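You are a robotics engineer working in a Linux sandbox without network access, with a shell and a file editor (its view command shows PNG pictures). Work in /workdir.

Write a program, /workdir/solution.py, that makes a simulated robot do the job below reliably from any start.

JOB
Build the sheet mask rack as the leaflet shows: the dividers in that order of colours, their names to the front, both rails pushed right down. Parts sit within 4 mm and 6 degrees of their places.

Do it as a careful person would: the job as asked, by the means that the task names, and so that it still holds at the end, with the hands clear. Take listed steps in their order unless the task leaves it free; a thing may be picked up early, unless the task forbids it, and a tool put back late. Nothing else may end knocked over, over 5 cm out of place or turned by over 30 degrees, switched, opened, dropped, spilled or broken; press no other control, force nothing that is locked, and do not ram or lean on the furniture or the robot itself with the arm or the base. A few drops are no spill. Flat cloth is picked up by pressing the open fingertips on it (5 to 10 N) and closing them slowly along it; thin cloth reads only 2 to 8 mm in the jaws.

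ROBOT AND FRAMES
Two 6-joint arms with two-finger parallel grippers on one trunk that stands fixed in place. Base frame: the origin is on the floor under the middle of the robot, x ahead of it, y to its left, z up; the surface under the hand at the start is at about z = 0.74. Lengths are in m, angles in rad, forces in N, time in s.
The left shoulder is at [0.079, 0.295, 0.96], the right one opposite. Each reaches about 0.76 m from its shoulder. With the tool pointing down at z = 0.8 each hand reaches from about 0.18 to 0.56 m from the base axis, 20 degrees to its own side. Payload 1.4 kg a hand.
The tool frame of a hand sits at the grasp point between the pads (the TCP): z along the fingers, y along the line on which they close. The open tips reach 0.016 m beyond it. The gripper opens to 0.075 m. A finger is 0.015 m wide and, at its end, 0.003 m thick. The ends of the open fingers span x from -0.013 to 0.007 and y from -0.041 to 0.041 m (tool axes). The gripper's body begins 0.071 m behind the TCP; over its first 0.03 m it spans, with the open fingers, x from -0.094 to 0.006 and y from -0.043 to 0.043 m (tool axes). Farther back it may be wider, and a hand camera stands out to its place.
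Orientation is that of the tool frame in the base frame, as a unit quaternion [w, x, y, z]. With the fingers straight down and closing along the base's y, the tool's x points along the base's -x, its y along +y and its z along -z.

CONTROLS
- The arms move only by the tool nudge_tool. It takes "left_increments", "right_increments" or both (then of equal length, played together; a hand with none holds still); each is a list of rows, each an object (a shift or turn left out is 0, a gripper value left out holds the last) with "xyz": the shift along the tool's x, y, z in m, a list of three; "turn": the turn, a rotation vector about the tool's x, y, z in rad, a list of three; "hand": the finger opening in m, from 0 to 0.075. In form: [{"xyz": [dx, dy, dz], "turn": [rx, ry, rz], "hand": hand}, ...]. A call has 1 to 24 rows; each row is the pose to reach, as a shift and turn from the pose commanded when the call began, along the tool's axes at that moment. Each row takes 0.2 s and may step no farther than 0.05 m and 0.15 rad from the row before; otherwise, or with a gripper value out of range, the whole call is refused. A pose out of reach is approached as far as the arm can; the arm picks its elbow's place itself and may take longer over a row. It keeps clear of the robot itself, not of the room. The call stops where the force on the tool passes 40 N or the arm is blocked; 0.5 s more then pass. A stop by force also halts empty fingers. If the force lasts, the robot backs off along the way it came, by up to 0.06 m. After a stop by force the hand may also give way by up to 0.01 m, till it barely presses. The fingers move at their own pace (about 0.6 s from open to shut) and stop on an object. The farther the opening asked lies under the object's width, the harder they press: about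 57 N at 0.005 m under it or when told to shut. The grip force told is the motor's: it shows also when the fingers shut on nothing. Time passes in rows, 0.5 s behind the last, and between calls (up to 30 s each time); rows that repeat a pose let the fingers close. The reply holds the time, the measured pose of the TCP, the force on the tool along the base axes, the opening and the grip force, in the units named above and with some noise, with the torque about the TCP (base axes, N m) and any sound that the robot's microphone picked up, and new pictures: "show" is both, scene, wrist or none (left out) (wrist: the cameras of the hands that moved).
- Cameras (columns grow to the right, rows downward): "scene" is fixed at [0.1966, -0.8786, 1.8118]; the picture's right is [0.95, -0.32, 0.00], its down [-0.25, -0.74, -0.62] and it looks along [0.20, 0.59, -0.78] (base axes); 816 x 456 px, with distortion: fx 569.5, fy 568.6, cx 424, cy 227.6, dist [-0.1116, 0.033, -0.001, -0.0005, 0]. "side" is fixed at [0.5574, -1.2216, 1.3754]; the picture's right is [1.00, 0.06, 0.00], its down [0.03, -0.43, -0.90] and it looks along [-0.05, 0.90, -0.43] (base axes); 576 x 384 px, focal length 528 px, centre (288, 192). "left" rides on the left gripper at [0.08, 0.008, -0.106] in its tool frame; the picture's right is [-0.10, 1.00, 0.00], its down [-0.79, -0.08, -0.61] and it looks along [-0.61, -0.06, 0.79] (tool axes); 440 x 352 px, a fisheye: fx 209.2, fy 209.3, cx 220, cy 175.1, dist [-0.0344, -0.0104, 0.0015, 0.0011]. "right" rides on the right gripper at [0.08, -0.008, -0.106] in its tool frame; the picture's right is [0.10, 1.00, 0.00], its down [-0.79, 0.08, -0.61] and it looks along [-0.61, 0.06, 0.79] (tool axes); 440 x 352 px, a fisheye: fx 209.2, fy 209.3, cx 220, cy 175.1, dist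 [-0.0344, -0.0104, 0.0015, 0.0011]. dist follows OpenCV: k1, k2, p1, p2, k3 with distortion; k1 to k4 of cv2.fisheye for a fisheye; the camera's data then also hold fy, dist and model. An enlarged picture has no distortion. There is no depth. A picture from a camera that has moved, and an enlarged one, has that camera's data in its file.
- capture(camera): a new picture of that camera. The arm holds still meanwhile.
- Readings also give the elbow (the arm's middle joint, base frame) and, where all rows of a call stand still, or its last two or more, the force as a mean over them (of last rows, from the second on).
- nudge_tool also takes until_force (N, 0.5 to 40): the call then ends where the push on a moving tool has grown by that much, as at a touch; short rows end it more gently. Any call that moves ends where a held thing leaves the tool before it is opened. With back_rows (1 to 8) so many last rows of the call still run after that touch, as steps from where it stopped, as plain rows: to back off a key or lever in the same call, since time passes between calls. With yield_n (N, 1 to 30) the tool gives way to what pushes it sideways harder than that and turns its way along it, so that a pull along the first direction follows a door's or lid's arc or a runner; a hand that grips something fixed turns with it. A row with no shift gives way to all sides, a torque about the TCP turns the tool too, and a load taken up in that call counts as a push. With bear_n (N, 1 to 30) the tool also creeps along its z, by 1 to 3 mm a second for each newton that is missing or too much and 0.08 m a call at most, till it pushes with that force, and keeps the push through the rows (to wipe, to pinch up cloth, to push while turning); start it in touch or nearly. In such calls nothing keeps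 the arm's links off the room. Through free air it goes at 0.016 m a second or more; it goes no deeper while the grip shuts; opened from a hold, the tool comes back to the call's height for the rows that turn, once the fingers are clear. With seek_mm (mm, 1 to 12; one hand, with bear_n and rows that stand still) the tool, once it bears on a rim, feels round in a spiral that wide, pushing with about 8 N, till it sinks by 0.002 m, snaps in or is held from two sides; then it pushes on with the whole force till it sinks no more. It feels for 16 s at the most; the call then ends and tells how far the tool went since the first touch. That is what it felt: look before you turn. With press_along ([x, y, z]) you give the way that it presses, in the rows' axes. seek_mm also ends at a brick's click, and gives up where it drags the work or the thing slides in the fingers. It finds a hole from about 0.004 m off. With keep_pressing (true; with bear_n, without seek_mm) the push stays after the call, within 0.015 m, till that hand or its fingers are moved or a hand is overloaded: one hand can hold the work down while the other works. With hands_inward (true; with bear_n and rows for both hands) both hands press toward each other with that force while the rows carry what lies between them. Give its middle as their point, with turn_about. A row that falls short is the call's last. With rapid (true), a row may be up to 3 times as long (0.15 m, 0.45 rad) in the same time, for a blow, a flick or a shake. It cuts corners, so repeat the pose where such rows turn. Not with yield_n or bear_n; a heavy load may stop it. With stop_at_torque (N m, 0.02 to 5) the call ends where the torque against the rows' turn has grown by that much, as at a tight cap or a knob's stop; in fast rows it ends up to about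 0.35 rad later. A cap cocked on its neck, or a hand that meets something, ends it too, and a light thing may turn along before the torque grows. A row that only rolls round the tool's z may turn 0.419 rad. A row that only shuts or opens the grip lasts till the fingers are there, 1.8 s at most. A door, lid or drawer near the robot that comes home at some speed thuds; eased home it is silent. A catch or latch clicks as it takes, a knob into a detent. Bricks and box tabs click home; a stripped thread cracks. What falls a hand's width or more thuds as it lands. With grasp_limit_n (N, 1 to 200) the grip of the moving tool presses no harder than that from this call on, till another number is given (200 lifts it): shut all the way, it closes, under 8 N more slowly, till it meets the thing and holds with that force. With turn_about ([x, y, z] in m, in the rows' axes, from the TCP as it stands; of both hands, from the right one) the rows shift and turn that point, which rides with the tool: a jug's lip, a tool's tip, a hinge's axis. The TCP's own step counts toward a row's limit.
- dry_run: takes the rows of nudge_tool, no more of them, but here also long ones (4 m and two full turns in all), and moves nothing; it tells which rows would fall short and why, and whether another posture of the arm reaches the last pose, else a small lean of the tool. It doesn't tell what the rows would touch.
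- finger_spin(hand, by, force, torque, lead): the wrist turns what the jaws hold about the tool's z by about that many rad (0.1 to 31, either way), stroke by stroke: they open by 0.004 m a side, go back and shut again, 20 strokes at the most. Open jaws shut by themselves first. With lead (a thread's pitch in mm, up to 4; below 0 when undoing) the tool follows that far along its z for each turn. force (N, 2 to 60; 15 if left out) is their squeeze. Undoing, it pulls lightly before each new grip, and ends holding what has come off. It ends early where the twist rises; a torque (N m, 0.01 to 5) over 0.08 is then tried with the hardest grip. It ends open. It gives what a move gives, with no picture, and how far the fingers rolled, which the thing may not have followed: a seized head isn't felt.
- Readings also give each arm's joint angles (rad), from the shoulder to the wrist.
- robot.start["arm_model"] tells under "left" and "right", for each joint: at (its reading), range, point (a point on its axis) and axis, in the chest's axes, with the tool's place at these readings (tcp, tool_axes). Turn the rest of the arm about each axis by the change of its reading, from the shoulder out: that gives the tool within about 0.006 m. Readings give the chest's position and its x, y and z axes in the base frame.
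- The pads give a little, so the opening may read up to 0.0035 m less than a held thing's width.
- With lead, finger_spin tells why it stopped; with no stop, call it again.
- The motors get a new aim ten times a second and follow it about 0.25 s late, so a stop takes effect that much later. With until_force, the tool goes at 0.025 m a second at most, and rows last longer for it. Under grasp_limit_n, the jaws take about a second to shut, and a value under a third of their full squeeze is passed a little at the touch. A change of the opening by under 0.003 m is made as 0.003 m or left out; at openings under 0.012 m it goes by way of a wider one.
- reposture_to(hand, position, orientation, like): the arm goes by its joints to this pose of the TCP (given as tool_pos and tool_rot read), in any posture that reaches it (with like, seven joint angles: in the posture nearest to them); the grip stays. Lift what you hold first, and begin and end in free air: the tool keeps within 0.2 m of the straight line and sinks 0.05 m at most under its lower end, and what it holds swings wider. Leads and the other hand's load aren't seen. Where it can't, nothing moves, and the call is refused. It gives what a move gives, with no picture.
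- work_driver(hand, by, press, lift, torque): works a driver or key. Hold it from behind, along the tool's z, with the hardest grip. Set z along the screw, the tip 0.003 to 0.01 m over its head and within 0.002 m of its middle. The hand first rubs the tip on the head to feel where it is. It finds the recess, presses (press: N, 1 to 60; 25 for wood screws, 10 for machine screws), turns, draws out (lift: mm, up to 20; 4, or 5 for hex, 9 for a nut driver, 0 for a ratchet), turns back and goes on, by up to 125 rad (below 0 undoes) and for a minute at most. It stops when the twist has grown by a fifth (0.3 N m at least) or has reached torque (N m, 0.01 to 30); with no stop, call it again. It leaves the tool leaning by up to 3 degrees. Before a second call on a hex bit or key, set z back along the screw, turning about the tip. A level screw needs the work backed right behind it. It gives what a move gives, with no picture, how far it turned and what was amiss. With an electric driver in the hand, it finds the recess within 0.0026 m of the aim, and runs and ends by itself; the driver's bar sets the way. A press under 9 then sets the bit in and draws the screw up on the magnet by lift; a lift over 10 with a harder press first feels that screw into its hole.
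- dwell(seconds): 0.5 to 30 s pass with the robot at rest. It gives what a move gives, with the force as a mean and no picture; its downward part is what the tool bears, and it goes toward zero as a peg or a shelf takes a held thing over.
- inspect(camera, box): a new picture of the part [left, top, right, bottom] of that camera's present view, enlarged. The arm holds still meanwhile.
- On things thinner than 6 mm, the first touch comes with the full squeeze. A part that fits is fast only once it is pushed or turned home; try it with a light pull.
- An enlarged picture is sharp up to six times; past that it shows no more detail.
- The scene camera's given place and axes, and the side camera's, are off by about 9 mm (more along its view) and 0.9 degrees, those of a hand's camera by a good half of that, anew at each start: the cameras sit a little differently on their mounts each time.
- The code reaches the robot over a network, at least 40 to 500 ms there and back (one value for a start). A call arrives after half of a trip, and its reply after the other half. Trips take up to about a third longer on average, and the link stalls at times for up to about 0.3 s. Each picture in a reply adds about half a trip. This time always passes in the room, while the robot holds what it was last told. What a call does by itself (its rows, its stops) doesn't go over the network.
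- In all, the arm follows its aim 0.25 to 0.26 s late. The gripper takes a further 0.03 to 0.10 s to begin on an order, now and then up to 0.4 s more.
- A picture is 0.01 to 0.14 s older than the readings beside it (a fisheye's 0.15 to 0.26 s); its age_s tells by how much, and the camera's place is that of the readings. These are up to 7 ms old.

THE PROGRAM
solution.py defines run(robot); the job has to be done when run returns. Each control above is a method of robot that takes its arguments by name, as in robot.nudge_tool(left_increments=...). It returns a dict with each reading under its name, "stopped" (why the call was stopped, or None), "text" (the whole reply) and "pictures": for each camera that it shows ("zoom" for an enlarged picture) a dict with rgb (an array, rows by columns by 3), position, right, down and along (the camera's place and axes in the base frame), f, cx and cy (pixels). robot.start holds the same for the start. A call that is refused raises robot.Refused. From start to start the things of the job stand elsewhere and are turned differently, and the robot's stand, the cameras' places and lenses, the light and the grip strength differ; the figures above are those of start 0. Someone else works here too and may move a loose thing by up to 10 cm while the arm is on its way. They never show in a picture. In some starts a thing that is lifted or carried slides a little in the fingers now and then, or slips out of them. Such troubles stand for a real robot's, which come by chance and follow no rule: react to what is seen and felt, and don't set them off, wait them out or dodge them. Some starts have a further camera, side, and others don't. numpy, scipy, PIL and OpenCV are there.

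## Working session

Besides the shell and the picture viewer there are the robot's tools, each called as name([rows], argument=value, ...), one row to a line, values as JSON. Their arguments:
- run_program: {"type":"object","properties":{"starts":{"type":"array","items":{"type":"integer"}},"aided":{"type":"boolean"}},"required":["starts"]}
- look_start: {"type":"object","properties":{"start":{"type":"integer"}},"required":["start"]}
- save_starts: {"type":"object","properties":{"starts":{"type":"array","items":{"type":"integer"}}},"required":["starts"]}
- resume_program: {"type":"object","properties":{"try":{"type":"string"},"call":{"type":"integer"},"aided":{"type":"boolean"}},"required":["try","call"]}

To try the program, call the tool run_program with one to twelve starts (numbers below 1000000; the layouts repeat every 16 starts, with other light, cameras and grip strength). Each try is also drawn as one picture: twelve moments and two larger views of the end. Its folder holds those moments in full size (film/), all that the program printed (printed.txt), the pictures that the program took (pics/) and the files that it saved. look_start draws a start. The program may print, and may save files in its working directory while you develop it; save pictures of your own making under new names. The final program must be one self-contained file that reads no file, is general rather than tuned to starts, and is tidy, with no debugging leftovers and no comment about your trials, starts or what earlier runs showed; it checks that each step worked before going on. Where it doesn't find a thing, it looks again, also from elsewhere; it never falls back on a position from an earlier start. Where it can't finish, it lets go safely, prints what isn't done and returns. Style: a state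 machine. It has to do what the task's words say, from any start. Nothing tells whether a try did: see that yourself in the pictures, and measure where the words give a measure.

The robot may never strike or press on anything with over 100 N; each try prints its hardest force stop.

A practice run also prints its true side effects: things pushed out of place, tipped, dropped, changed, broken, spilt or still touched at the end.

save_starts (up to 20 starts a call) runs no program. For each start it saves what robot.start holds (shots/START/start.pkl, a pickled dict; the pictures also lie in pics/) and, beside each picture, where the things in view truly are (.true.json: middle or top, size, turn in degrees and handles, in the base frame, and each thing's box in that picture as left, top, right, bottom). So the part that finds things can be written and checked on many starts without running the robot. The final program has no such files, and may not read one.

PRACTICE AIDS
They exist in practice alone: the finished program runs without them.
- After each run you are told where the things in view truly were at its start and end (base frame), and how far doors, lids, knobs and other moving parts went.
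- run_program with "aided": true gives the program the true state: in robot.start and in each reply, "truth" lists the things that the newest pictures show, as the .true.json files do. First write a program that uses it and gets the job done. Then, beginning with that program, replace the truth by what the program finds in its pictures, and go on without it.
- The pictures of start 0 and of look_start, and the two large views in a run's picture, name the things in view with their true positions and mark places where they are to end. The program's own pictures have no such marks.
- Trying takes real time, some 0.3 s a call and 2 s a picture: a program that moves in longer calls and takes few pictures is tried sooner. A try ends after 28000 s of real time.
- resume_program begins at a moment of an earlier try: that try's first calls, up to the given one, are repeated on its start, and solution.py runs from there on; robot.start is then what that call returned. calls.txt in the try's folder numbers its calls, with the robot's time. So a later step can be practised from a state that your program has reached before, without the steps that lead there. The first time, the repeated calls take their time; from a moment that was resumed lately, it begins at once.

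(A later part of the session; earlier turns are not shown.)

```bash
cd /workdir && cat src/e_cell.py
```

```text
# ---------------------------------------------------------------------------- the table's model

# The leaflet's plates from the back to the front: colour, shoulder height and place of the tab.
PLATES = (("white", 135, None), ("olive", 97, -34.5), ("cucumber", 97, 0), ("blueberry", 97, 34.5),
          ("pomegranate", 85, -34.5), ("honey", 85, 0), ("aloe", 85, 34.5))
WIDE_OPEN = 75 * MM
NOTCH_FLOOR, EAR_TOP = 62 * MM, 70 * MM
RAIL_TEETH = 11 * MM
MOST_SWAY = 3.6 * DEG
RAIL_IN_TRAY = frame([-92 * MM, 0, TrayShape.FLOOR])
LEAFLET_BEHIND_BASE, LEAFLET_LEAN = 160 * MM, 30 * DEG


class Stand(Body):
    """The base or a tray; drawn is how far the robot has pulled it towards itself."""

    def __init__(self, name, shape, colour, first_look):
        super().__init__(name, shape, colour, local=frame([0.42, first_look, TABLE]))
        self.drawn = 0.0


class Part(Body):
    """A plate or a rail, with its seat on the base."""

    def __init__(self, name, shape, colour, seat):
        super().__init__(name, shape, colour)
        self.seat = seat
        self.is_rail = colour == "wood"
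        self.known = self.placed = False
        # Finger openings to come at it and to leave it, how high it may seem to stand when it is home,
        # and where it may wait above its seat: a plate high up if it can, lest it has slid down in the fingers.
        self.wide, self.narrow = 2 * shape.high[0] + np.array([22, 3 if self.is_rail else 5]) * MM
        self.play = (2.5 if self.is_rail else 5) * MM
        self.waiting = np.array([(0, np.sign(seat[1, 3]) * 25, 45)] if self.is_rail else [(-25, 0, 78), (-25, 0, 50)]) * MM

    @property
    def fallen(self):
        return isinstance(self.parent, Stand) and self.local[2, 2] < 0.7

    @property
    def loose(self):
        """Whether nothing keeps it in its place on or near its stand."""
        return self.fallen or self.is_rail and not self.placed

    @property
    def rest_pose(self):
        """Plates sway freely in their slots, so they count as upright."""
        return upright(self.pose) if isinstance(self.parent, Stand) and not self.fallen else self.pose

    def opening_for(self, grip):
        return min(self.wide + np.ptp(self.shape.jaws(grip)[1]) - 2 * self.shape.high[0], WIDE_OPEN)

    def attitudes(self):
        """How it may be found outside a slot: heights of its top over the table, and its poses under that top."""
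        half, height = self.shape.high[[0, 2]]
        standing = [(TrayShape.FLOOR + height, frame(-EZ * height))] * self.is_rail
        lying = [frame(-EZ * half, EY * face * np.pi / 2) @ frame(-EZ * height / 2) for face in (1, -1)[:2 - self.is_rail]]
        return standing + [(2 * half + rest, pose) for rest in (4 * MM, 18 * MM) for pose in lying]

    def height_above(self, pose):
        """How far its higher end stands above where it would be in that pose."""
        ends = lattice([0], [self.shape.low[1], self.shape.high[1]], [0])
        return transform(self.pose, ends)[:, 2].max() - pose[2, 3]

    def lowered(self, shift, tilt, turn=0.0):
        """A rail's pose on the base: shifted to the back, outward and up, its top tilted outward."""
        outward = np.sign(self.seat[1, 3])
        pivot = frame(self.seat[:3, 3] + EZ * RAIL_TEETH)
        step = frame(np.multiply(shift, [MM, outward * MM, MM]), -EX * outward * tilt * DEG)
        return pivot @ step @ invert(pivot) @ self.seat @ frame(turn=EZ * turn)

    def reseat(self, lean=None):
        """Keeps a part within the play of its seat or slot; given a lean, as the rack would stand then."""
        if self.loose:
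            return
        if self.is_rail:
            home, play = self.seat, spread([1, 4, 0], 0)
        else:
            slots = self.parent.shape.SLOTS
            home = frame([slots[np.abs(slots - self.local[0, 3]).argmin()], 0, self.parent.shape.FLOOR])
            play = spread([0, 1 if self.placed else 15, 0], EY * MOST_SWAY / DEG)
        step = np.clip(difference(home, self.local), -play, play)
        if lean is not None and self.placed:
            step[1 if self.is_rail else 4] = -lean * NOTCH_FLOOR if self.is_rail else lean
        self.local = moved(home, step)

    def slack(self):
        """How freely it may lie where it is."""
        if not isinstance(self.parent, Stand):
            closing = np.abs(self.local[1, :3])
            return spread(2 - 1.3 * closing, 0.6 + 0.9 * closing)
        if self.fallen:
            return spread(2, 1)
        if self.placed:
            return spread([0.5, 1, 0], [0, 1, 0]) if self.is_rail else spread([0.3, 1, 0.3], [0.3, 1.5, 0.3])
        return spread([2, 2, 0], [0, 0, 1]) if self.is_rail else spread([0.4, 1.5, 0], [0, 2, 0.4])


class Cell:
    """What is where, and the looking that keeps it so."""

    def __init__(self, robot):
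        self.robot = robot
        self.arms = {side: Arm(robot, side) for side in ("right", "left")}
        self.platform = Body("platform", PLATFORM)
        self.base = Stand("base", BaseShape(), "wood", -0.13)
        self.trays = {side: Stand(side + " tray", TrayShape(), "grey", y) for side, y in (("right", -0.40), ("left", 0.16))}
        self.stands, self.leaflet_foot = [], np.inf
        self.plates = [Part("back plate" if tab is None else colour + " divider", plate_shape(shoulder, tab), colour,
                            frame([x, 0, BaseShape.FLOOR])) for x, (colour, shoulder, tab) in zip(BaseShape.SLOTS, PLATES)]
        self.rails = {side: Part(side + " rail", rail_shape(), "wood",
                                 frame([0, y * MM, BaseShape.FLOOR + NOTCH_FLOOR - RAIL_TEETH], EZ * np.pi / 2))
                      for side, y in (("left", 66.5), ("right", -66.5))}
        self.parts = self.plates + list(self.rails.values())
        self.setbacks, self.random = 0, np.random.default_rng(0)

    def whims(self, count):
        """Noise for the planner's merits, so that after a setback it chooses differently."""
        return self.random.normal(0, 0.1 * min(self.setbacks, 4), count)

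    def other(self, arm):
        return self.arms["left" if arm.side == "right" else "right"]

    def bodies(self):
        hands = [body for arm in self.arms.values() for body in (arm.hand, arm.motor, *arm.fingers)]
        return hands + [self.platform] + self.stands + [part for part in self.parts if part.known]

    def riders(self, stand):
        return [part for part in self.parts if part.known and part.parent is stand]

    def fixtures(self, stand):
        """The stand and those of its parts that cannot be shifted on it."""
        return [stand] + [part for part in self.riders(stand) if not part.loose]

    def free_slots(self, stand, among):
        return [frame([x, 0, stand.shape.FLOOR]) for x in sorted(among)
                if all(part.is_rail or part.fallen or abs(part.local[0, 3] - x) > 14 * MM for part in self.riders(stand))]

    def sways(self):
        """How far each plate on the base leans to the back at the height of the rails."""
        return np.array([transform(plate.local, EZ * EAR_TOP)[0] - plate.seat[0, 3] for plate in self.plates])

    def view(self, arm, points=None):
        """A new picture from the arm's camera, enlarged round the points if there are any."""
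        if points is None:
            return View(self.robot.capture(camera=arm.side)["pictures"][arm.side], arm.camera)
        pixels = np.clip(View(arm.lens, arm.camera).project(points), [85, 35], [355, 270])
        half = np.clip(np.ptp(pixels, axis=0).max() / 2 + 9, 36, 120)
        middle = np.clip((pixels.min(0) + pixels.max(0)) / 2, [80 + half, 30 + half], [360 - half, 300 - half])
        box = np.r_[middle - half, middle + half].round().astype(int).tolist()
        return View(self.robot.inspect(camera=arm.side, box=box)["pictures"]["zoom"], arm.camera)

    def share(self, views, targets):
        return support(views, self.bodies(), targets)[1]

    def calibrate(self, arm):
        """Finds the camera's true place on the hand from the open fingers in its picture."""
        mount = arm.camera.local
        view = self.view(arm, transform(arm.pose, lattice([7], [-55, 55], [-30, 22]) * MM))
        trials = [(0.7, places_of(arm.camera))]
        for depth in (-5 * MM, 0, 5 * MM):
            arm.camera.local = mount @ frame(EZ * depth)
            for size in (4, 2):
                fit([view], [], arm.fingers, {arm.camera: spread(size, 0)})
            trials.append((support([view], [], arm.fingers)[1], places_of(arm.camera)))
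        arm.calibrated = keep_best(trials) > 0.7
        return arm.calibrated

    def best_of(self, stand, poses, arm, view):
        """Fits the stand from each of the poses and keeps the best. Returns that fit's support."""
        hand, trials, targets = arm.pose, [], self.fixtures(stand)
        for pose in poses:
            arm.hand.local, stand.local = hand, pose
            fit([view], self.bodies(), targets, {arm.hand: arm.doubt(), stand: spread([6, 6, 0], [0, 0, 2])})
            seen, share = support([view], self.bodies(), targets)
            trials.append((share * min(seen / 40, 1), places_of(stand, arm.hand)))
        return keep_best(trials)

    def locate(self, arm, stand, least, pinned):
        """Searches the table round the stand's last place for it. Pinned, it places the hand instead.

        A find counts only if nearly all of the stand is in the picture; less is kept as a hint.
        """
        before, hand, shape = stand.local, arm.pose, stand.shape
        stand.local = frame(before[:3, 3])
        turns = np.arange(-45, 46, 3) * DEG
        view = self.view(arm)
        poses = sweep(view, stand, self.bodies(), shifted(stand.local, EZ * shape.TOP), (0.18, 0.16), turns)
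        slots = np.array([frame(EX * k * (shape.SLOTS[0] - shape.SLOTS[1])) for k in (0, -1, 1, 2, 3)])
        self.best_of(stand, [*(poses[0] @ slots), *poses[1:], before], arm, view)
        view = self.view(arm, transform(stand.pose, shape.surface * [1.4, 1.15, 1]))
        self.best_of(stand, stand.local @ slots[:3], arm, view)
        share = self.best_of(stand, [stand.local], arm, view)
        in_view = view.contains(view.project(transform(stand.pose, shape.surface))).mean()
        if pinned:
            drift = stand.local @ invert(before)
        else:
            turn = Rotation.from_matrix(arm.pose[:3, :3] @ hand[:3, :3].T).as_rotvec()
            drift = frame(arm.pose[:3, 3] * [1, 1, 0], turn * EZ) @ frame(-hand[:3, 3] * [1, 1, 0])
        arm.hand.local, stand.local = invert(drift) @ arm.pose, invert(drift) @ stand.local
        if share * np.sqrt(in_view) < least:
            arm.hand.local = hand
            if share < 0.6:
                stand.local = before
            return False
        if not self.stands:
            self.leaflet_foot = self.base.pose[0, 3] + LEAFLET_BEHIND_BASE
        if stand not in self.stands:
            self.stands.append(stand)
        if stand is not self.base:
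            self.balance(view, stand)
        arm.learn()
        return True

    def forget(self, stand):
        """Drops what is known of a tray's plates, so that they cannot keep up a wrong fit."""
        if stand is not self.base and len(self.fixtures(stand)) > 1:
            for part in self.riders(stand):
                part.known = False
            stand.shape = TrayShape()

    def balance(self, view, tray):
        """Sets the camera's gains so that the tray's floor has its usual tint."""
        colours = view.colours(tray, tray.shape.face, self.bodies())
        floor = np.median(colours[colours.mean(1) >= np.median(colours.mean(1))], axis=0)
        view.camera.gains = view.camera.gains * (TRAY_TINT * floor.mean() / floor).astype(np.float32)

    def take_stock(self, arm, stand):
        """Finds out which of the missing plates stand in which of the stand's free slots."""
        view = self.view(arm, transform(stand.pose, lattice([-110, 115], [-100, 100], [0, 110]) * MM))
        plates, slots = [plate for plate in self.plates if not plate.known], self.free_slots(stand, stand.shape.SLOTS)
        scores, places = np.zeros((len(plates), len(slots))), {}
        for (i, plate), (j, slot) in itertools.product(enumerate(plates), enumerate(slots)):
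            plate.parent, plate.local = stand, slot
            if self.colour_share(view, plate) > 0.25:
                fit([view], self.bodies(), [plate], {plate: spread([1, 3, 1], [0, 2, 0.5])})
                scores[i, j] = self.colour_share(view, plate) * self.share([view], [plate])
                places[i, j] = shifted(slot, EY * plate.local[1, 3])
        found = [(i, j) for i, j in zip(*linear_sum_assignment(scores, maximize=True)) if scores[i, j] > 0.25]
        for i, j in found:
            plates[i].local, plates[i].known = places[i, j], True
        fit([view], self.bodies(), self.fixtures(stand),
            {part: part.slack() for part in self.fixtures(stand)[1:]} | {arm.hand: spread(1, 0.3)})
        self.settle([arm], [view], stand)
        for i, j in found:
            plates[i].known = self.share([view], [plates[i]]) > 0.55
            if plates[i].known and stand is not self.base:
                stand.shape = TrayShape(stand.shape.used | {slots[j][0, 3]})

    def find_loose(self, arm, part, stand, place):
        """Searches round a place for a standing rail or a fallen part; each likely find gets a close look."""
        part.known, part.parent = False, stand
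        others, wide_view, trials = self.bodies(), self.view(arm), [(0.8, {})]
        for height, attitude in part.attitudes():
            top = shifted(stand.pose, np.r_[place - stand.pose[:2, 3], height])
            part.local = invert(stand.pose) @ top @ attitude
            for pose in sweep(wide_view, part, others, top, (0.13, 0.13), np.arange(-90, 270 if part.fallen else 90, 3) * DEG, 4):
                on_table = not part.fallen and all(tray.distance(pose[:3, 3]) > 2 * MM for tray in self.trays.values())
                part.local = invert(stand.pose) @ shifted(pose, -EZ * TrayShape.FLOOR * on_table)
                if min(other.distance(transform(part.pose, part.shape.face)).min() for other in others) < -3 * MM:
                    continue
                view = self.view(arm, transform(part.pose, part.shape.surface * 1.3))
                for size in (2.5, 1) if part.fallen else (1.5,):
                    fit([view], others, [part], {part: size * part.slack()})
                seen, share = support([view], others, [part])
                trials.append((share * min(seen / 80, 1), places_of(part)))
                part.known = trials[-1][0] > 0.9
                if part.known:
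                    return
        part.known = keep_best(trials) > trials[0][0]

    def colour_share(self, view, plate):
        """How much of a plate's upper front, where it is in sight, has its colour."""
        face = plate.shape.face
        colours = view.colours(plate, face[face[:, 2] > EAR_TOP - 2 * MM] + EX * plate.shape.low[0], self.bodies())
        return likeness(colours, plate.colour).sum() / (len(colours) + 1)

    def settle(self, arms, views, stand):
        """The fine fit of hands, stand, its parts and what the hands hold, all at once."""
        parts = self.riders(stand) + [arm.load for arm in arms if arm.load]
        free = {arm.hand: spread(2, 0.5) for arm in arms}
        free.update({part: part.slack() for part in parts})
        fit(views, self.bodies(), [stand] + parts, free, rough=False)

    def place_hands(self, views, stand, unrest, by_load):
        """Fits each hand against the stand; if much stays unmatched, once more with a wider search.

        A hand that holds something goes first, so that its load can be a landmark for the other.
        """
        targets = self.fixtures(stand)
        for count, arm in enumerate(sorted(views, key=lambda arm: arm.load is None)):
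            doubt = np.hypot(arm.doubt(), count * unrest / 2)
            start, trials = places_of(arm.hand, stand), []
            for freedom, handicap in ((doubt, 0), (np.hypot(doubt, spread(6, 1)), 0.04)):
                restore(start)
                fit([views[arm]], self.bodies(), targets, {arm.hand: freedom, stand: unrest * (count == 0)})
                trials.append((self.share([views[arm]], targets) - handicap, places_of(arm.hand, stand)))
                if keep_best(trials) > 0.86:
                    break
            if by_load and arm.load:
                targets.append(arm.load)

    def look(self, arms, stand, shown=(), unrest=1.0, least=0.65):
        """Brings the hands and the stand up to date. Returns the views, or None if they don't fit."""
        focus = np.vstack([transform(body.pose, body.shape.surface) for body in (stand, *shown)])
        views = [self.view(arm, focus) for arm in arms]
        riders, holders = self.riders(stand), [arm for arm in arms if arm.load]
        loads, trials = [arm.load for arm in holders], []
        before = places_of(stand, *riders, *loads, *(arm.hand for arm in arms))
        guesses = [(lean, False) for lean in self.likely_leans(stand)]
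        if len(views) > 1 and any(not load.is_rail for load in loads):
            guesses.append((None, True))
        for lean, by_load in guesses:
            restore(before)
            for part in riders:
                part.reseat(lean)
            self.place_hands(dict(zip(arms, views)), stand, unrest * spread([3, 3, 0], [0, 0, 1]), by_load)
            for load in loads:
                fit(views, self.bodies(), [load], {load: load.slack() * [1, 3, 3, 2, 1, 1]})
            trials.append((self.share(views, self.fixtures(stand) + loads), places_of(*before)))
        keep_best(trials)
        for part in riders:
            fit(views, self.bodies(), [part], {part: part.slack() if part.is_rail or part.fallen else spread(0, [0, 2.5, 0])})
        self.settle(arms, views, stand)
        if len(views) > 1 and any(self.follow_slide(arm, views, spread(0, 0)) for arm in holders):
            self.settle(arms, views, stand)
        if not all(self.borne_out(view, stand, least) for view in views):
            restore(before)
            return None
        for part in riders:
            if part.fallen or part.loose and stand is not self.base:
                seen, share = support(views, self.bodies(), [part])
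                part.known = seen < 20 or share > 0.55
        for arm in arms:
            arm.learn()
        return views

    def likely_leans(self, stand):
        """None for the plates as they were; a full rack may also have swayed as a whole."""
        if stand is not self.base or not all(plate.placed for plate in self.plates):
            return [None]
        was = np.median(self.sways()) / EAR_TOP
        return [None] + [lean for lean in (-MOST_SWAY, 0, MOST_SWAY) if abs(lean - was) > MOST_SWAY / 3]

    def follow_slide(self, holder, views, doubt):
        """Searches the plane of the pads for a held part that is not seen in its place.

        Only a plainly better match between the pads counts. Returns whether there was one.
        """
        part, hand = holder.load, holder.pose
        share = self.share(views, [part])
        if share > 0.72 or by_edges(invert(part.local)):
            return False
        trials = [(max(share + 0.12, 0.75), places_of(holder.hand, part))]
        side = next(view for view in views if view.camera is not holder.camera)
        facing = np.sign(transform(invert(hand), side.camera.pose[:3, 3])[1])
        face = hand @ frame(EY * facing * part.shape.high[0], EX * np.pi / 2)
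        for pose in sweep(side, part, self.bodies(), face, (0.04, 0.04), np.arange(-60, 61, 3) * DEG):
            holder.hand.local, part.local = hand, invert(hand) @ pose
            fit(views, self.bodies(), [part], {holder.hand: doubt, part: part.slack()})
            if part.shape.face_distance(transform(invert(part.local), EZ * 8 * MM)) < 6 * MM:
                trials.append((self.share(views, [part]), places_of(holder.hand, part)))
        return keep_best(trials) > trials[0][0]

    def look_at_load(self, holder):
        """Finds what one hand holds with the other hand's camera."""
        part, watcher = holder.load, self.other(holder)
        view = self.view(watcher, transform(part.pose, part.shape.surface * 1.3))
        before, doubt = places_of(holder.hand, part), np.hypot(holder.doubt(), watcher.doubt())
        fit([view], self.bodies(), [part], {holder.hand: doubt, part: part.slack()})
        share, fitted = self.share([view], [part]), places_of(*before)
        restore(before)
        if share < 0.72 and self.follow_slide(holder, [view], doubt):
            return True
        return keep_best([(0.6, before), (share, fitted)]) > 0.6

    def borne_out(self, view, stand, least):
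        """Whether the picture shows the stand where the model has it, and not a groove's step away."""
        targets = self.fixtures(stand)
        seen, share = support([view], self.bodies(), targets)
        for x in (-28, 28) if stand is self.base else ():
            with stand.imagined_at(stand.local @ frame(EX * x * MM)):
                other_seen, other_share = support([view], self.bodies(), targets)
            if other_seen > 0.7 * seen and other_share > share + 0.03:
                return False
        return seen > 25 and share > least

    def gap_under(self, views, part, berth):
        """How far a part stands above a berth at its higher end; infinite if it is not seen there."""
        part.parent, part.local = self.base, berth
        if part.is_rail:
            part.local = shifted(berth, EX * np.median(self.sways()))
        fit(views, self.bodies(), [part], {part: spread([0.4, 0.6, 4], [2, 3, 0.3])})
        part.known = self.share(views, [part]) > 0.6
        return part.height_above(self.base.pose @ berth) if part.known else np.inf
```

```bash
cd /workdir && cat src/f_planner.py
```

```text
# ---------------------------------------------------------------------------------- planning

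FAR = 50 * MM
HAND_CORNERS = np.array([(0, 0, 50), (100, 0, -120), (-96, 0, -64)]) * MM


def clearance(cell, arm, poses, opening=None, loaded=True, ignore=(), table=True):
    """For each pose of the hand, the gap between the arm with its load and all else, up to FAR."""
    poses = np.array(poses)
    gaps = [arm.own_gap(poses)] if table else []
    width = arm.width if opening is None else opening
    movers = [(arm.hand.shape, np.eye(4))] + [(f.shape, frame(EY * f.shape.side * width / 2)) for f in arm.fingers]
    if arm.load and loaded:
        movers.append((arm.load.shape, arm.load.local))
    others = [body for body in cell.bodies()
              if not (body.rides_on(arm.hand) or body in ignore or isinstance(body.shape, BlockShape))]
    cloud = np.vstack([transform(body.rest_pose, body.shape.surface) for body in others])
    solids = [body for body in others if not isinstance(body.shape, Board)]
    other = cell.other(arm)
    rods = [] if other.hand in ignore else [(a[0], b[0], radius) for a, b, radius in other.rods(other.pose[None])]

    def room(points):
        """The distance from points to the table, the leaflet, the robot's body and the other arm."""
        height = points[..., 2] - TABLE
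        leaflet = (cell.leaflet_foot - points[..., 0]) * np.cos(LEAFLET_LEAN) + height * np.sin(LEAFLET_LEAN)
        fixed = [height, leaflet, *(block.distance(points) for block in (PLATFORM, SHOULDERS, MAST))] if table else []
        return np.minimum.reduce(fixed + [rod_distance(points, *rod) for rod in rods])

    for shape, local in movers:
        placed = poses @ local
        inner = transform(invert(placed), cloud)
        near = ((inner > shape.low - FAR) & (inner < shape.high + FAR)).all(-1)
        distances = np.full(near.shape, FAR)
        distances[near] = shape.distance(inner[near])
        points = transform(placed, shape.surface[::3] if isinstance(shape, Board) else shape.surface)
        gaps += [distances.min(1), room(points).min(1)]
        for body in solids:
            inner = transform(invert(body.pose), points)
            near = ((inner > body.shape.low - FAR) & (inner < body.shape.high + FAR)).all(-1)
            distances = np.full(near.shape, FAR)
            distances[near] = body.shape.distance(inner[near])
            gaps.append(distances.min(1))
    for a, b, radius in arm.rods(poses):
        gaps.append(rod_distance(cloud[::2], a[:, None], b[:, None], radius).min(1))
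        gaps.append(room(np.linspace(a, b, 4)).min(0) - radius)
    return np.minimum.reduce(gaps)


def swing(arm, a, b, spacing=18 * MM):
    """The poses from a to b when all joints turn evenly."""
    (start, end), _ = arm.solve([a, b])
    probe = transform(arm.kinematics.forward(np.linspace(start, end, 9))[0], HAND_CORNERS)
    length = np.linalg.norm(np.diff(probe, axis=0), axis=2).max(1).sum()
    return np.concatenate([arm.poses_at(np.linspace(start, end, int(length / spacing) + 2))[1:-1], [b]])


def detours(cell, arm, pose, count):
    """A few free poses round about this one, well spread."""
    inward = unit(np.r_[arm.kinematics.column - pose[:2, 3], 0])
    ways = [EZ, inward, unit(np.cross(pose[:3, 1], EZ))]
    shifts = lattice([0, 0.04, 0.08, 0.13, 0.19], [0, 0.05, 0.11], [-0.17, -0.08, 0, 0.08, 0.17]) @ ways
    shifts = np.vstack([shifts[1:], -0.05 * pose[:3, 2], -0.1 * pose[:3, 2]])
    poses = np.array([shifted(pose, shift) for shift in shifts])
    poses = poses[arm.solve(poses)[1] > 8 * MM]
    if not len(poses):
        return []
    places = poses[:, :3, 3] - pose[:3, 3]
    merits = clearance(cell, arm, poses) - 0.15 * np.linalg.norm(places * [1, 1, 0.4], axis=1)
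    chosen = []
    for _ in range(min(count, len(poses))):
        chosen.append(merits.argmax())
        merits -= 0.06 * np.exp(-(np.linalg.norm(places - places[chosen[-1]], axis=1) / 0.06) ** 2)
    return list(poses[chosen])


def stand_off(cell, arm, pose):
    """A pose near this one that is safe even before the hand has had a look."""
    poses = [pose @ frame(EZ * -back * MM) for back in (15, 35, 55)] + detours(cell, arm, pose, 3)
    gaps, reach = clearance(cell, arm, poses), arm.solve(poses)[1]
    return poses[np.argmax(np.minimum(gaps, 12 * MM + 4 * arm.doubt_at(pose)[0]) - (reach < 8 * MM))]


def route(cell, arm, goal):
    """A way to the goal that keeps well clear of everything, by a lazy search over detours."""
    least_gap = min(2 * MM, clearance(cell, arm, [arm.pose, goal]).min() - 0.5 * MM)
    least_reach = min(2 * MM, arm.solve([arm.pose])[1][0] - 1 * MM)

    def price(poses):
        gaps = clearance(cell, arm, poses)
        if (gaps < least_gap).any() or (arm.solve(poses)[1] < least_reach).any():
            return np.inf
        return len(poses) + 3 + (30 * (1 - gaps / FAR) ** 3 + 150 * (1 - gaps / FAR) ** 12).sum()

    direct = swing(arm, arm.pose, goal)
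    if price(direct) < 2 * len(direct) + 3:
        return direct
    nodes = [arm.pose, goal]
    for pose, count in ((arm.pose, 6), (goal, 6), (direct[len(direct) // 2], 4)):
        nodes += detours(cell, arm, pose, count)
    corners = transform(np.array(nodes), HAND_CORNERS)
    steps = np.linalg.norm(corners[:, None] - corners, axis=3).max(2) / (18 * MM) + 3
    costs, ways = steps * (1 - np.eye(len(nodes))), {}
    while True:
        total, before = dijkstra(costs, indices=0, return_predecessors=True)
        if total[1] == np.inf:
            return None
        legs = [(before[1], 1)]
        while legs[0][0]:
            legs.insert(0, (before[legs[0][0]], legs[0][0]))
        if all(leg in ways for leg in legs):
            return np.concatenate([ways[leg] for leg in legs])
        for a, b in legs:
            if (a, b) not in ways:
                ways[a, b] = swing(arm, nodes[a], nodes[b])
                costs[a, b] = price(ways[a, b])


def overview(arm, place):
    """The pose within reach from which the camera best looks down on this place of the table."""
    trials = lattice(range(-160, 81, 20), range(-120, 121, 30), range(-30, 31, 10), (0, -10, -20))
    poses = np.array([frame([*place, TABLE] + np.array([x, y, 0]) * MM, np.array([roll, pitch, 0]) * DEG)
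                      @ tool_pose([-0.025, 0, 0.24], np.pi, 0) for x, y, roll, pitch in trials])
    poses[:, 2, 3] = np.maximum(poses[:, 2, 3], 0.965)
    able = (arm.solve(poses)[1] > 10 * MM) & (poses[:, 0, 3] > 0.26)
    return poses[np.argmin(np.linalg.norm(trials * [1, 1, 1.5, 2], axis=1) + 1000 * ~able)]


def vantage(cell, arm, points, normal, visits=(), stand=None):
    """Poses from which the arm's camera sees the points on a face at a slant, the best first.

    They keep clear of the other hand, also at the poses that it is to visit, and the robot
    should hide little of the stand from them.
    """
    middle, mount, other = points.mean(0), invert(arm.camera.local), cell.other(arm)
    bearing = np.arctan2(normal[1], normal[0])
    poses, merits = [], []
    for turn, rise, distance, roll in lattice(range(-75, 76, 15), (28, 40, 52, 64), (0.25, 0.3, 0.36, 0.45), range(0, 360, 30)):
        eye = frame(middle, EZ * (bearing + turn * DEG)) @ frame(turn=-EY * rise * DEG) @ frame(EX * distance)
        poses.append(eye @ from_axes([0, 0, 0], EY, -EZ, -EX) @ frame(turn=EZ * roll * DEG) @ frame(turn=-EX * 22 * DEG) @ mount)
        merits.append(-((abs(turn) - 20) / 45) ** 2 - ((rise - 36) / 25) ** 2 - 4 * distance)
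    poses, merits = np.array(poses), np.array(merits)
    joints, reach = arm.solve(poses)
    merits += cell.whims(len(poses)) - 0.15 * np.abs(joints - arm.solve([arm.pose])[0]).max(1)
    order = best_few(np.where(reach > 20 * MM, merits, -np.inf), 400)
    if not len(order):
        return []
    gaps = np.full(len(order), FAR)
    for visit in (other.pose, *visits):
        with other.hand.imagined_at(visit):
            gaps = np.minimum(gaps, clearance(cell, arm, poses[order]))
    merits[order] -= np.where(gaps > 20 * MM, 7 * (1 - gaps / FAR), np.inf)
    order = order[best_few(merits[order], 60)]
    others = [body for body in cell.bodies()
              if not body.rides_on(arm.hand) and body.distance(middle) > 0]
    sights = [(points, others)]
    if stand:
        sights.append((transform(stand.pose, stand.shape.face), [body for body in others if isinstance(body.shape, ROBOT)]))
    for i, (sight, screens) in itertools.product(order, sights):
        eye = (poses[i] @ arm.camera.local)[:3, 3]
        merits[i] -= 4 * np.mean(np.any([body.blocks(eye, sight, 0.0) for body in screens], axis=0))
    return list(poses[order[np.argsort(-merits[order])]])


def fingertip_poses(places):
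    """Poses of the hand with its tips at each (x, y, z), for a heading and a lean in degrees."""
    return np.array([tool_pose(place[:3] * MM, *place[3:] * DEG) @ frame([-1 * MM, 0, -16 * MM]) for place in places])


@cache
def grips_for(part):
    """Places of the hand in the part's frame, and how good a hold each gives."""
    if part.is_rail:
        places = lattice([0], GROOVES[1:] + 14, [14.5], [-90, 90], [-40, -20, 0, 20])
        return fingertip_poses(places), -0.5 * (places[:, 1] / 70) ** 2 - 0.3 * ((places[:, 4] - 20) / 40) ** 2
    places = lattice(range(-45, 46, 15), np.arange(46, 125, 10), range(-75, 31, 15), [-90, 90])
    poses = np.array([tool_pose([0, y * MM, z * MM], heading * DEG, lean * DEG) for y, z, lean, heading in places])
    slide = np.arange(0, 60) * MM
    pad = transform(poses, [0, 0, 8 * MM])[:, None]
    hold = np.minimum(*((part.shape.face_distance(pad + slide[:, None] * way) < -3 * MM).cumprod(1).sum(1)
                        for way in (EZ, -poses[:, None, :3, 2])))
    palm = transform(invert(poses), part.shape.surface)
    free = PalmShape().distance(palm).min(1) > 10 * MM
    merits = np.minimum(hold, 42) / 25 - (places[:, 0] / 70) ** 2 - 0.5 * ((places[:, 2] + 25) / 50) ** 2
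    keep = free & (hold >= 18)
    return poses[keep], merits[keep]


def edge_grips(part):
    """Grips across the edges of a fallen part, the tips down to its lower face, and their merits."""
    up, (half, _, _) = np.sign(part.pose[2, 0]), part.shape.high
    lying = frame([-up * half, 0, part.shape.end_height / 2], EY * up * np.pi / 2)
    spots, leans, tilts = (GROOVES[1:] + 14, [-20, 0, 20], [-12, 0, 12]) if part.is_rail else ([-77, 77], [-10, 0, 10], [0])
    places = lattice([0], spots, [0.5], [-90, 90], leans, tilts)
    tilted = np.array([frame(EZ * abs(tilt) * 0.4 * MM, EY * tilt * DEG) for tilt in places[:, 5]])
    return lying @ tilted @ fingertip_poses(places[:, :5]), -np.abs(places[:, 4:]) @ [0.015, 0.15]


ENOUGH_REACH = 12 * MM
HANDS_APART = 25 * MM
HANDOVER_COST, REGRIP_COST = 2, 5


def reach_at(arm, poses, backs):
    """The reach that is left at each grasp, just above it, and backed off from it."""
    return np.minimum.reduce([arm.solve(p)[1] for p in (poses, shifted(poses, EZ * 30 * MM), backs)])


def rate(cell, arm, body, place, grips, opening, leeway=0.0, spare=0.0):
    """How well the hand can take or leave a body at a place by each grip; minus infinity where it can't.

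    Leeway eases what is asked of gaps and reach; spare asks for so much more reach.
    """
    poses, backs = place @ grips, place @ body.shape.backed_off(grips)
    reach = reach_at(arm, poses, backs)
    merits = np.full(len(poses), -np.inf)
    able = reach > ENOUGH_REACH - 2.5 * leeway + spare
    if able.any():
        other = cell.other(arm)
        ignore = [body, other.hand, *other.fingers]
        gap = np.minimum(*(clearance(cell, arm, stage[able], opening, False, ignore) for stage in (poses, backs)))
        merits[able] = np.where(gap > 1 * MM - leeway, 0, -np.inf) - 1.5 * (1 - np.minimum(gap / (9 * MM), 1)) ** 2 \
            - 1.5 * (1 - np.minimum(reach[able] / (50 * MM), 1)) ** 2
    return merits + cell.whims(len(poses))


def best_few(merits, count):
    order = np.argsort(-merits)[:count]
    return order[merits[order] > -np.inf]


def hand_gaps(grips, others):
    """The gap between two hands on one part, for each pair of their grips."""
    shapes = [(PalmShape(), np.eye(4))] + [(FingerShape(s), frame(EY * s * 8 * MM)) for s in (-1, 1)]
    cloud = np.vstack([transform(local, shape.surface) for shape, local in shapes])

    def one_way(a, b):
        points = transform(invert(a)[:, None] @ b[None], cloud)
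        return np.minimum.reduce([shape.distance(points - local[:3, 3]).min(-1) for shape, local in shapes[:2]])

    return np.minimum(one_way(grips, others), one_way(others, grips).T)


def passing_on(grips, takes, taking):
    """For each grip, the other hand's best merit among those of its grips that keep clear of it."""
    best = best_few(taking, 100)
    if not len(best):
        return np.full(len(grips), -np.inf)
    return np.where(hand_gaps(grips, takes[best]) > HANDS_APART + 10 * MM, taking[best], -np.inf).max(1)


@cache
def meeting_poses(any_way):
    """Poses of a part for a handover, about upright or turned any way, and how awkward each is."""
    turns = (lattice(range(0, 360, 15), range(-90, 91, 15), range(-60, 61, 20)) if any_way else
             lattice([-20, 0, 20], [-40, -20, 0], range(-45, 46, 15)))
    turned = np.array([frame(turn=turn) for turn in Rotation.from_euler("ZYX", turns, degrees=True).as_rotvec()])
    places = lattice([0.33, 0.40, 0.47], [-0.08, 0, 0.08], [0.93, 0.99])
    return np.vstack([shifted(turned, place) for place in places]), np.tile(np.abs(turns[:, int(any_way):]).sum(1) / 60, len(places))


def meeting(cell, part, giver, grip, take, any_way):
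    """A pose of the part in which both hands can hold it with these grips, if there is one."""
    taker, (poses, awkward) = cell.other(giver), meeting_poses(any_way)

    def best(reach, count):
        return best_few(np.where(reach > 18 * MM, np.minimum(reach, 60 * MM) / (15 * MM) - awkward, -np.inf), count)

    likely = best(np.minimum(giver.kinematics.inverse(poses @ grip)[1], taker.kinematics.inverse(poses @ take)[1]) + 10 * MM, 400)
    if not len(likely):
        return None
    poses, awkward = poses[likely], awkward[likely]
    grip_back, take_back = part.shape.backed_off(np.array([grip, take]))
    reach = np.minimum(reach_at(giver, poses @ grip, poses @ grip_back), reach_at(taker, poses @ take, poses @ take_back))
    for pose in poses[best(reach, 12)]:
        gaps = []
        for arm, own, other in ((taker, [take, take_back], grip), (giver, [grip, grip_back], take)):
            with cell.other(arm).hand.imagined_at(pose @ other):
                gaps.append(clearance(cell, arm, pose @ own, part.opening_for(own[0]), False, [part]))
        if np.min(gaps) > HANDS_APART:
            return pose
    return None


def choose_handover(cell, part, giver, grip, taking, any_way=False):
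    """The other hand's grip and the part's pose for a handover, given that hand's merits for its grips."""
    takes = grips_for(part)[0][best_few(taking, 150)]
    for take in takes[hand_gaps(grip[None], takes)[0] > HANDS_APART][:25] if len(takes) else ():
        place = meeting(cell, part, giver, grip, take, any_way)
        if place is not None:
            return take, place
    return None


def choose_grasp(cell, part, picking, setting, staging):
    """The best hand and grip for a pick, given how each hand rates each grip for each step.

    The same hand sets the part, or hands it over, or stands it in the front groove to grip it anew.
    """
    grips, options = grips_for(part)[0], []
    regrip = max(merits.max() for merits in setting.values()) - REGRIP_COST
    for arm in picking:
        direct, taking = picking[arm] + setting[arm], setting[cell.other(arm)]
        for merits in (direct, picking[arm] + staging[arm] + regrip):
            options += [(merits[i], arm, i, False) for i in best_few(merits, 1)]
        if picking[arm].max() + taking.max() - HANDOVER_COST > direct.max():
            picks = best_few(picking[arm], 120)
            options += [(picking[arm][i] + merit - HANDOVER_COST, arm, i, True)
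                        for i, merit in zip(picks, passing_on(grips[picks], grips, taking))]
    for i in best_few(np.array([option[0] for option in options]), 150):
        _, arm, pick, handed_over = options[i]
        if not handed_over or choose_handover(cell, part, arm, grips[pick], setting[cell.other(arm)]):
            return arm, grips[pick]
    return None
```

```bash
cd /workdir && sed -n 1,320p src/g_job.py
```

```text
# ----------------------------------------------------------------------------------- the job

LEEWAY = 3 * MM
RAIL_TILT = 14
PLATE_CAUGHT, RAIL_CAUGHT = 8 * MM, 13 * MM
LEANING, NEARLY_UPRIGHT = 2 * MM, 1.5 * MM
PULLS = np.array([0, 12, 24, 35, 55, 75, 100]) * MM
MOST_OUT_OF_PLACE = 43 * MM
MOST_STEPS, MOST_NUDGES = 90, 5
ROUND_ABOUT = (0, 0), (-0.09, 0), (-0.03, 0.12), (-0.03, -0.12), (0.08, 0)


class Job:
    """The state machine: each state is a method that returns the next state."""

    def __init__(self, robot):
        self.cell, self.failures = Cell(robot), (Setback, robot.Refused, ValueError)
        self.part = self.arm = self.watcher = self.grasp = self.handover = self.berth = self.way = None
        self.pulls, self.lost_at, self.steps = {}, {}, Counter()
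        self.tries = self.nudges = self.spare = 0

    def run(self):
        state = self.survey
        while state:
            self.steps[self.part] += 1
            if self.steps[self.part] > MOST_STEPS:
                state = self.finish
            try:
                state = state()
            except self.failures as setback:
                print(f"{state.__name__}: {setback}")
                self.steps[self.part] += 5
                state = self.reconsider if isinstance(setback, OutOfReach) else self.recover

    # Moves and looks that several states share.

    @property
    def touch(self):
        """The force that counts as a touch; it grows with each setback, lest it is only friction."""
        return 10 + 3 * min(self.cell.setbacks + self.tries, 6)

    @property
    def for_good(self):
        """Whether the part at hand is bound for its own seat."""
        return np.allclose(self.berth, self.part.seat)

    @staticmethod
    def check(arm, stopped=None):
        if arm.load and not arm.feels(arm.load):
            raise Setback(f"the {arm.load.name} has slipped out")
        if stopped:
            raise Setback(f"the {arm.side} arm was stopped: {stopped}")

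    def move(self, arm, *poses, **options):
        self.check(arm, arm.move(*poses, **options))

    def travel(self, arm, *goals):
        """Goes to the first of the goals to which there is a free way."""
        other = self.cell.other(arm)
        for attempt, goal in enumerate(goals[:3] * 2):
            if attempt == len(goals[:3]) and not other.load:
                self.park(other)
            poses = route(self.cell, arm, goal)
            if poses is not None:
                return self.move(arm, *poses)
        raise Setback(f"the {arm.side} arm has no free way")

    def park(self, arm):
        goal = tool_pose([0.31, arm.sign * 0.36, 0.98], np.pi, 0)
        poses = route(self.cell, arm, goal) if np.abs(goal - arm.pose).max() > 0.03 else None
        if poses is not None:
            self.move(arm, *poses)
        if arm is self.watcher:
            self.watcher = None

    def make_room(self, arm, poses):
        """Sends the other arm away if it stands near these poses."""
        other = self.cell.other(arm)
        ignore = [body for body in self.cell.bodies() if not body.rides_on(other.hand)]
        if clearance(self.cell, arm, poses, ignore=ignore, table=False).min() < 0.8 * FAR:
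            self.park(other)

    def find(self, arm, stand, pinned=False):
        """Looks down on a stand from one place after another, asking a little less of the fit each time."""
        cell = self.cell
        for attempt, shift in enumerate(ROUND_ABOUT[:1] * 2 + ROUND_ABOUT[1:] + ROUND_ABOUT[:1]):
            goal, least = overview(arm, stand.pose[:2, 3] + shift), 0.92 - 0.025 * attempt
            self.make_room(arm, [goal])
            self.travel(arm, goal)
            if not arm.calibrated:
                cell.calibrate(arm)
            if arm.lessons and stand in cell.stands and cell.look([arm], stand, least=least - 0.05):
                return
            if cell.locate(arm, stand, least, pinned):
                return
        cell.forget(stand)
        raise Setback(f"the {stand.name} is not to be seen")

    def look(self, arms, stand, unrest=1.0):
        shown = [self.part] if self.part and self.part.known and self.part.parent in (stand, *(arm.hand for arm in arms)) else []
        views = self.cell.look(arms, stand, shown, unrest) or self.cell.look(arms, stand, shown, 3 * unrest)
        if views is None:
            raise Setback(f"the {stand.name} is not where it was")
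        if shown and not self.part.known:
            raise Setback(f"the {self.part.name} is not where it was")
        return views

    def look_at_rack(self):
        return self.look([arm for arm in (self.watcher, self.arm) if arm], self.cell.base)

    def sees_part(self, views):
        return self.cell.share(views, [self.part]) > 0.72

    def look_from(self, arm, stand, points, side, rank=0):
        """Takes the camera to where it sees the points from that side of the stand, and looks."""
        self.park(self.cell.other(arm))
        poses = vantage(self.cell, arm, transform(stand.pose, points), stand.pose[:3, :3] @ side)
        self.travel(arm, *(poses[rank:] or poses))
        return self.look([arm], stand)

    def sight_load(self, holder):
        if not self.cell.look_at_load(holder):
            raise Setback(f"the {self.part.name} is not seen in the hand")

    def reach_for(self, arm, body, grip, opening):
        """Takes the fingers to a grip on a stand or on a part in it, with looks on the way."""
        stand, back = body.parent or body, body.shape.backed_off(grip[None])[0]
        near = shifted(grip, unit(back[:3, 3] - grip[:3, 3]) * 12 * MM)

        def entry():
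            """Clear of the body and, as far as the arm reaches, over its top even if it leans."""
            pose = body.rest_pose @ back
            poses = [shifted(pose, share * (transform(body.pose, back[:3, 3]) - pose[:3, 3])) for share in (1, 0.5, 0)]
            return poses[np.argmax(np.minimum(arm.solve(poses)[1], 4 * MM))]

        self.make_room(arm, [body.rest_pose @ grip, entry()])
        arm.grip(opening)
        self.travel(arm, stand_off(self.cell, arm, entry()))
        self.look([arm], stand)
        if arm.solve([entry(), body.rest_pose @ grip])[1].min() < 2 * MM:
            raise OutOfReach(f"the {arm.side} arm does not reach the {body.name} this way")
        self.travel(arm, entry())
        self.look([arm], stand)
        self.move(arm, entry(), body.rest_pose @ near, pace=10 * MM, rest=3, until_force=self.touch + 2)
        self.look([arm], stand)
        self.check(arm, arm.home_in(body.rest_pose @ near, spread(0.8, 0.8)))
        self.move(arm, body.rest_pose @ grip, pace=5 * MM, rest=3, until_force=self.touch + 2)

    def let_go(self, arm, part):
        """Opens the fingers as far as there is room, and draws them off the part."""
        arm.load, grip = None, invert(part.pose) @ arm.pose
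        roomy = [opening for opening in part.narrow + np.array([4, 8]) * MM
                 if clearance(self.cell, arm, [arm.pose], opening, ignore=[part])[0] > 3 * MM]
        arm.grip(part.opening_for(grip) if by_edges(grip) else max(roomy, default=part.narrow))
        self.move(arm, part.pose @ part.shape.backed_off(invert(part.pose) @ arm.pose[None])[0], pace=10 * MM)

    def best_grip(self, body, grips, merits, opening, leeway=0.0):
        """The hand and the grip that suit a body best where it is."""
        rated = {arm: merits(arm) + rate(self.cell, arm, body, body.rest_pose, grips, opening, leeway, self.spare)
                 for arm in self.cell.arms.values()}
        arm = max(rated, key=lambda arm: rated[arm].max())
        if rated[arm].max() == -np.inf:
            raise Setback(f"neither hand can get at the {body.name}")
        return arm, grips[rated[arm].argmax()]

    def slide(self, stand, distance):
        """Hooks a finger into a stand's front and slides it that far to the back (or to the front)."""
        cell = self.cell
        opening, tilt = (0, 25 * DEG) if distance > 0 else (24.3 * MM, 0)
        hands = frame(-EX * (opening / 2 + 1.8 * MM)) @ fingertip_poses(lattice([0], [0], [0], [-90, 90], [-30, -15, 0, 15, 30]))
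        hooks = np.vstack([frame(tip, -EY * tilt) @ hands for tip in stand.shape.HOOKS[int(distance > 0)]])
        end = stand.pose @ frame(EX * (distance + np.sign(distance) * 20 * MM))
        arm, hook = self.best_grip(stand, hooks, lambda arm: rate(cell, arm, stand, end, hooks, opening, 30 * MM)
                                   - np.abs(hooks[:, 1, 2]) - hooks[:, 0, 3] / (20 * MM), opening)
        self.reach_for(arm, stand, hook, opening)
        start, play, lag = stand.pose, np.sign(distance) * (2 if stand is cell.base else 5) * MM, 0.0
        goal = start @ frame(EX * (distance + play)) @ hook
        for _ in range(3):
            self.move(arm, goal, pace=4 * MM)
            behind = start[:3, 0] @ (goal[:3, 3] - arm.pose[:3, 3])
            lag += behind
            if abs(behind) < 3 * MM:
                break
        stand.local = start @ frame(EX * (distance - behind))
        self.move(arm, shifted(arm.pose, -lag * start[:3, 0]), pace=8 * MM)
        self.move(arm, stand.pose @ hook @ BACK_OFF, pace=10 * MM)
        try:
            self.look([arm], stand, unrest=2)
        finally:
            stand.drawn += transform(invert(stand.pose), start[:3, 3])[0]

    def berths(self):
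        """Where on the base the part at hand may go: its seat, and for a plate the free front groove."""
        front = self.cell.plates[-1].seat
        return [self.part.seat] + [front] * (not self.part.is_rail and self.part.parent is not self.cell.base)

    def releases(self, berth):
        """The poses in which the part at hand can be let go there."""
        base, part = self.cell.base.pose, self.part
        if part.is_rail:
            return [base @ part.lowered([0, 0, 5], RAIL_TILT, turn) for turn in (0, np.pi)]
        return [base @ berth]

    def rate_setting(self, arm, grips, berth, leeway=0.0):
        return np.array([rate(self.cell, arm, self.part, pose, grips, self.part.narrow, leeway)
                         for pose in self.releases(berth)])

    def rate_rescue(self, giver):
        """How well each grip of the other hand leads on for a fallen part: to its seat, back again or to a tray."""
        grips, holds = grips_for(self.part)
        own, back = (holds + self.rate_setting(arm, grips, self.part.seat, LEEWAY / 2).max(0)
                     for arm in (self.cell.other(giver), giver))
        onward, firm = np.full(len(grips), -REGRIP_COST, float), best_few(holds, 120)
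        onward[firm] = np.maximum(onward[firm], passing_on(grips[firm], grips, back) - HANDOVER_COST)
        return np.maximum(own, holds + onward)

    def way_in(self):
        """The poses of the part from just above its seat to home, and the point that leads.

        A plate dips one corner into the groove, leans it against the groove's end and then levels out.
        A rail, tilted to keep the fingers off the plates, combs their ears into line, moves in against
        their shoulders and slides down these into the notches.
        """
        base, part = self.cell.base.pose, self.part
        if part.is_rail:
            sways = self.cell.sways() / MM
            aim = (sways.min() + sways.max()) / 2 + (0, 1.2, -1.2, 0)[self.tries]
            shifts = (aim, 6, 25), (aim, 6, 17), (aim / 2, 6, 13.5), (0, -4.5, 11.5), (0, -4, 6), (0, -1, 1)
            return [base @ part.lowered(shift, RAIL_TILT, self.way * np.pi) for shift in shifts], np.eye(4)
        corner, slide = frame(EY * self.way * part.shape.high[1]), 5 + 2.5 * self.tries
        return [base @ self.berth @ corner @ frame([0, self.way * y * MM, z * MM], -EX * self.way * tilt * DEG) @ invert(corner)
                for y, z, tilt in ((-3, 19, 4), (-3, 10, 4), (slide, 9, 4), (slide - 1, 6, 0.5), (0.5, -4, 0))], corner

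    def stray_plate(self):
        """The plate to stand upright next, if the rack leans or its plates lean both ways."""
        cell, sways = self.cell, self.cell.sways()
        fewest = min(np.flatnonzero(sways > LEANING), np.flatnonzero(sways < -LEANING), key=len)
        if self.nudges >= MOST_NUDGES:
            return None
        if self.part is None:
            return cell.plates[-1] if abs(np.median(sways)) > NEARLY_UPRIGHT else None
        return cell.plates[fewest[-1]] if len(fewest) and not any(rail.placed for rail in cell.rails.values()) else None

    # The states.

    def survey(self):
        """Each free hand finds the base and its own tray, and what is in them."""
        cell = self.cell
        for count, arm in enumerate(arm for arm in cell.arms.values() if not arm.load):
            tray, rail = cell.trays[arm.side], cell.rails[arm.side]
            arm.grip(WIDE_OPEN)
            self.find(arm, cell.base, pinned=count > 0)
            self.find(arm, tray)
            cell.take_stock(arm, tray)
            if not rail.known:
                cell.find_loose(arm, rail, tray, (tray.pose @ RAIL_IN_TRAY)[:2, 3])
            self.park(arm)
        return self.carry if self.arm and self.arm.load else self.next_part

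    def next_part(self):
        cell = self.cell
        part = next((part for part in cell.parts if not part.placed), None)
        if part is not self.part:
            cell.setbacks = self.nudges = self.spare = 0
        self.part, self.watcher, self.tries = part, None, 0
        if part is None:
            return self.tidy_up
        if not part.known:
            return self.search
        if part.fallen:
            return self.retrieve
        if part.is_rail and part.parent is cell.base and part.local[2, 3] > BaseShape.TOP:
            return self.press
        return self.straighten if part.is_rail and self.stray_plate() else self.plan

    def search(self):
        """Looks for a missing part where it was lost, then in and round the trays and the base, from several places."""
        cell, part = self.cell, self.part
        places = [stand.pose[:2, 3] for stand in (*cell.trays.values(), cell.base)]
        if part in self.lost_at:
            places.insert(0, self.lost_at[part])
        for (rank, shift), place in itertools.product(enumerate(ROUND_ABOUT), places):
            stand = min(cell.stands, key=lambda stand: np.linalg.norm(stand.pose[:2, 3] - place))
            arm = cell.arms["left" if place[1] > 0 else "right"]
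            self.park(cell.other(arm))
            self.travel(arm, overview(arm, place + shift))
            if cell.look([arm], stand):
                cell.find_loose(arm, part, stand, place + shift)
            if not part.known and (stand is cell.base or not part.is_rail):
                views = self.look_from(arm, stand, lattice(stand.shape.SLOTS, [-60 * MM, 60 * MM], [90 * MM]), -EX, 6 * rank)
                if part.is_rail:
                    cell.gap_under(views, part, part.seat)
                else:
                    cell.take_stock(arm, stand)
            if part.known:
                return self.next_part
        for tray in cell.trays.values():
            cell.forget(tray)
        raise Setback(f"the {part.name} is not to be seen")

    def retrieve(self):
        """Chooses a grip across the edges of a fallen part, such that the other hand can take it by its faces."""
        cell, part = self.cell, self.part
        (grips, merits), options = edge_grips(part), []
        for arm in cell.arms.values():
            picking = merits + rate(cell, arm, part, part.pose, grips, part.opening_for(grips[0]), LEEWAY, self.spare)
            taking = self.rate_rescue(arm)
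            picking += passing_on(grips, grips_for(part)[0], taking)
            options += [(picking[i], arm, grips[i], taking) for i in best_few(picking, 8)]
        for _, self.arm, self.grasp, taking in sorted(options, key=itemgetter(0), reverse=True):
            if choose_handover(cell, part, self.arm, self.grasp, taking, any_way=True):
                return self.pick
        raise Setback(f"neither hand can get at the fallen {part.name}")

    def plan(self):
        """Chooses the hand and the grip for the pick, and what has to be drawn nearer first."""
        cell, part = self.cell, self.part
        stands, (grips, holds) = (part.parent, cell.base), grips_for(part)
```

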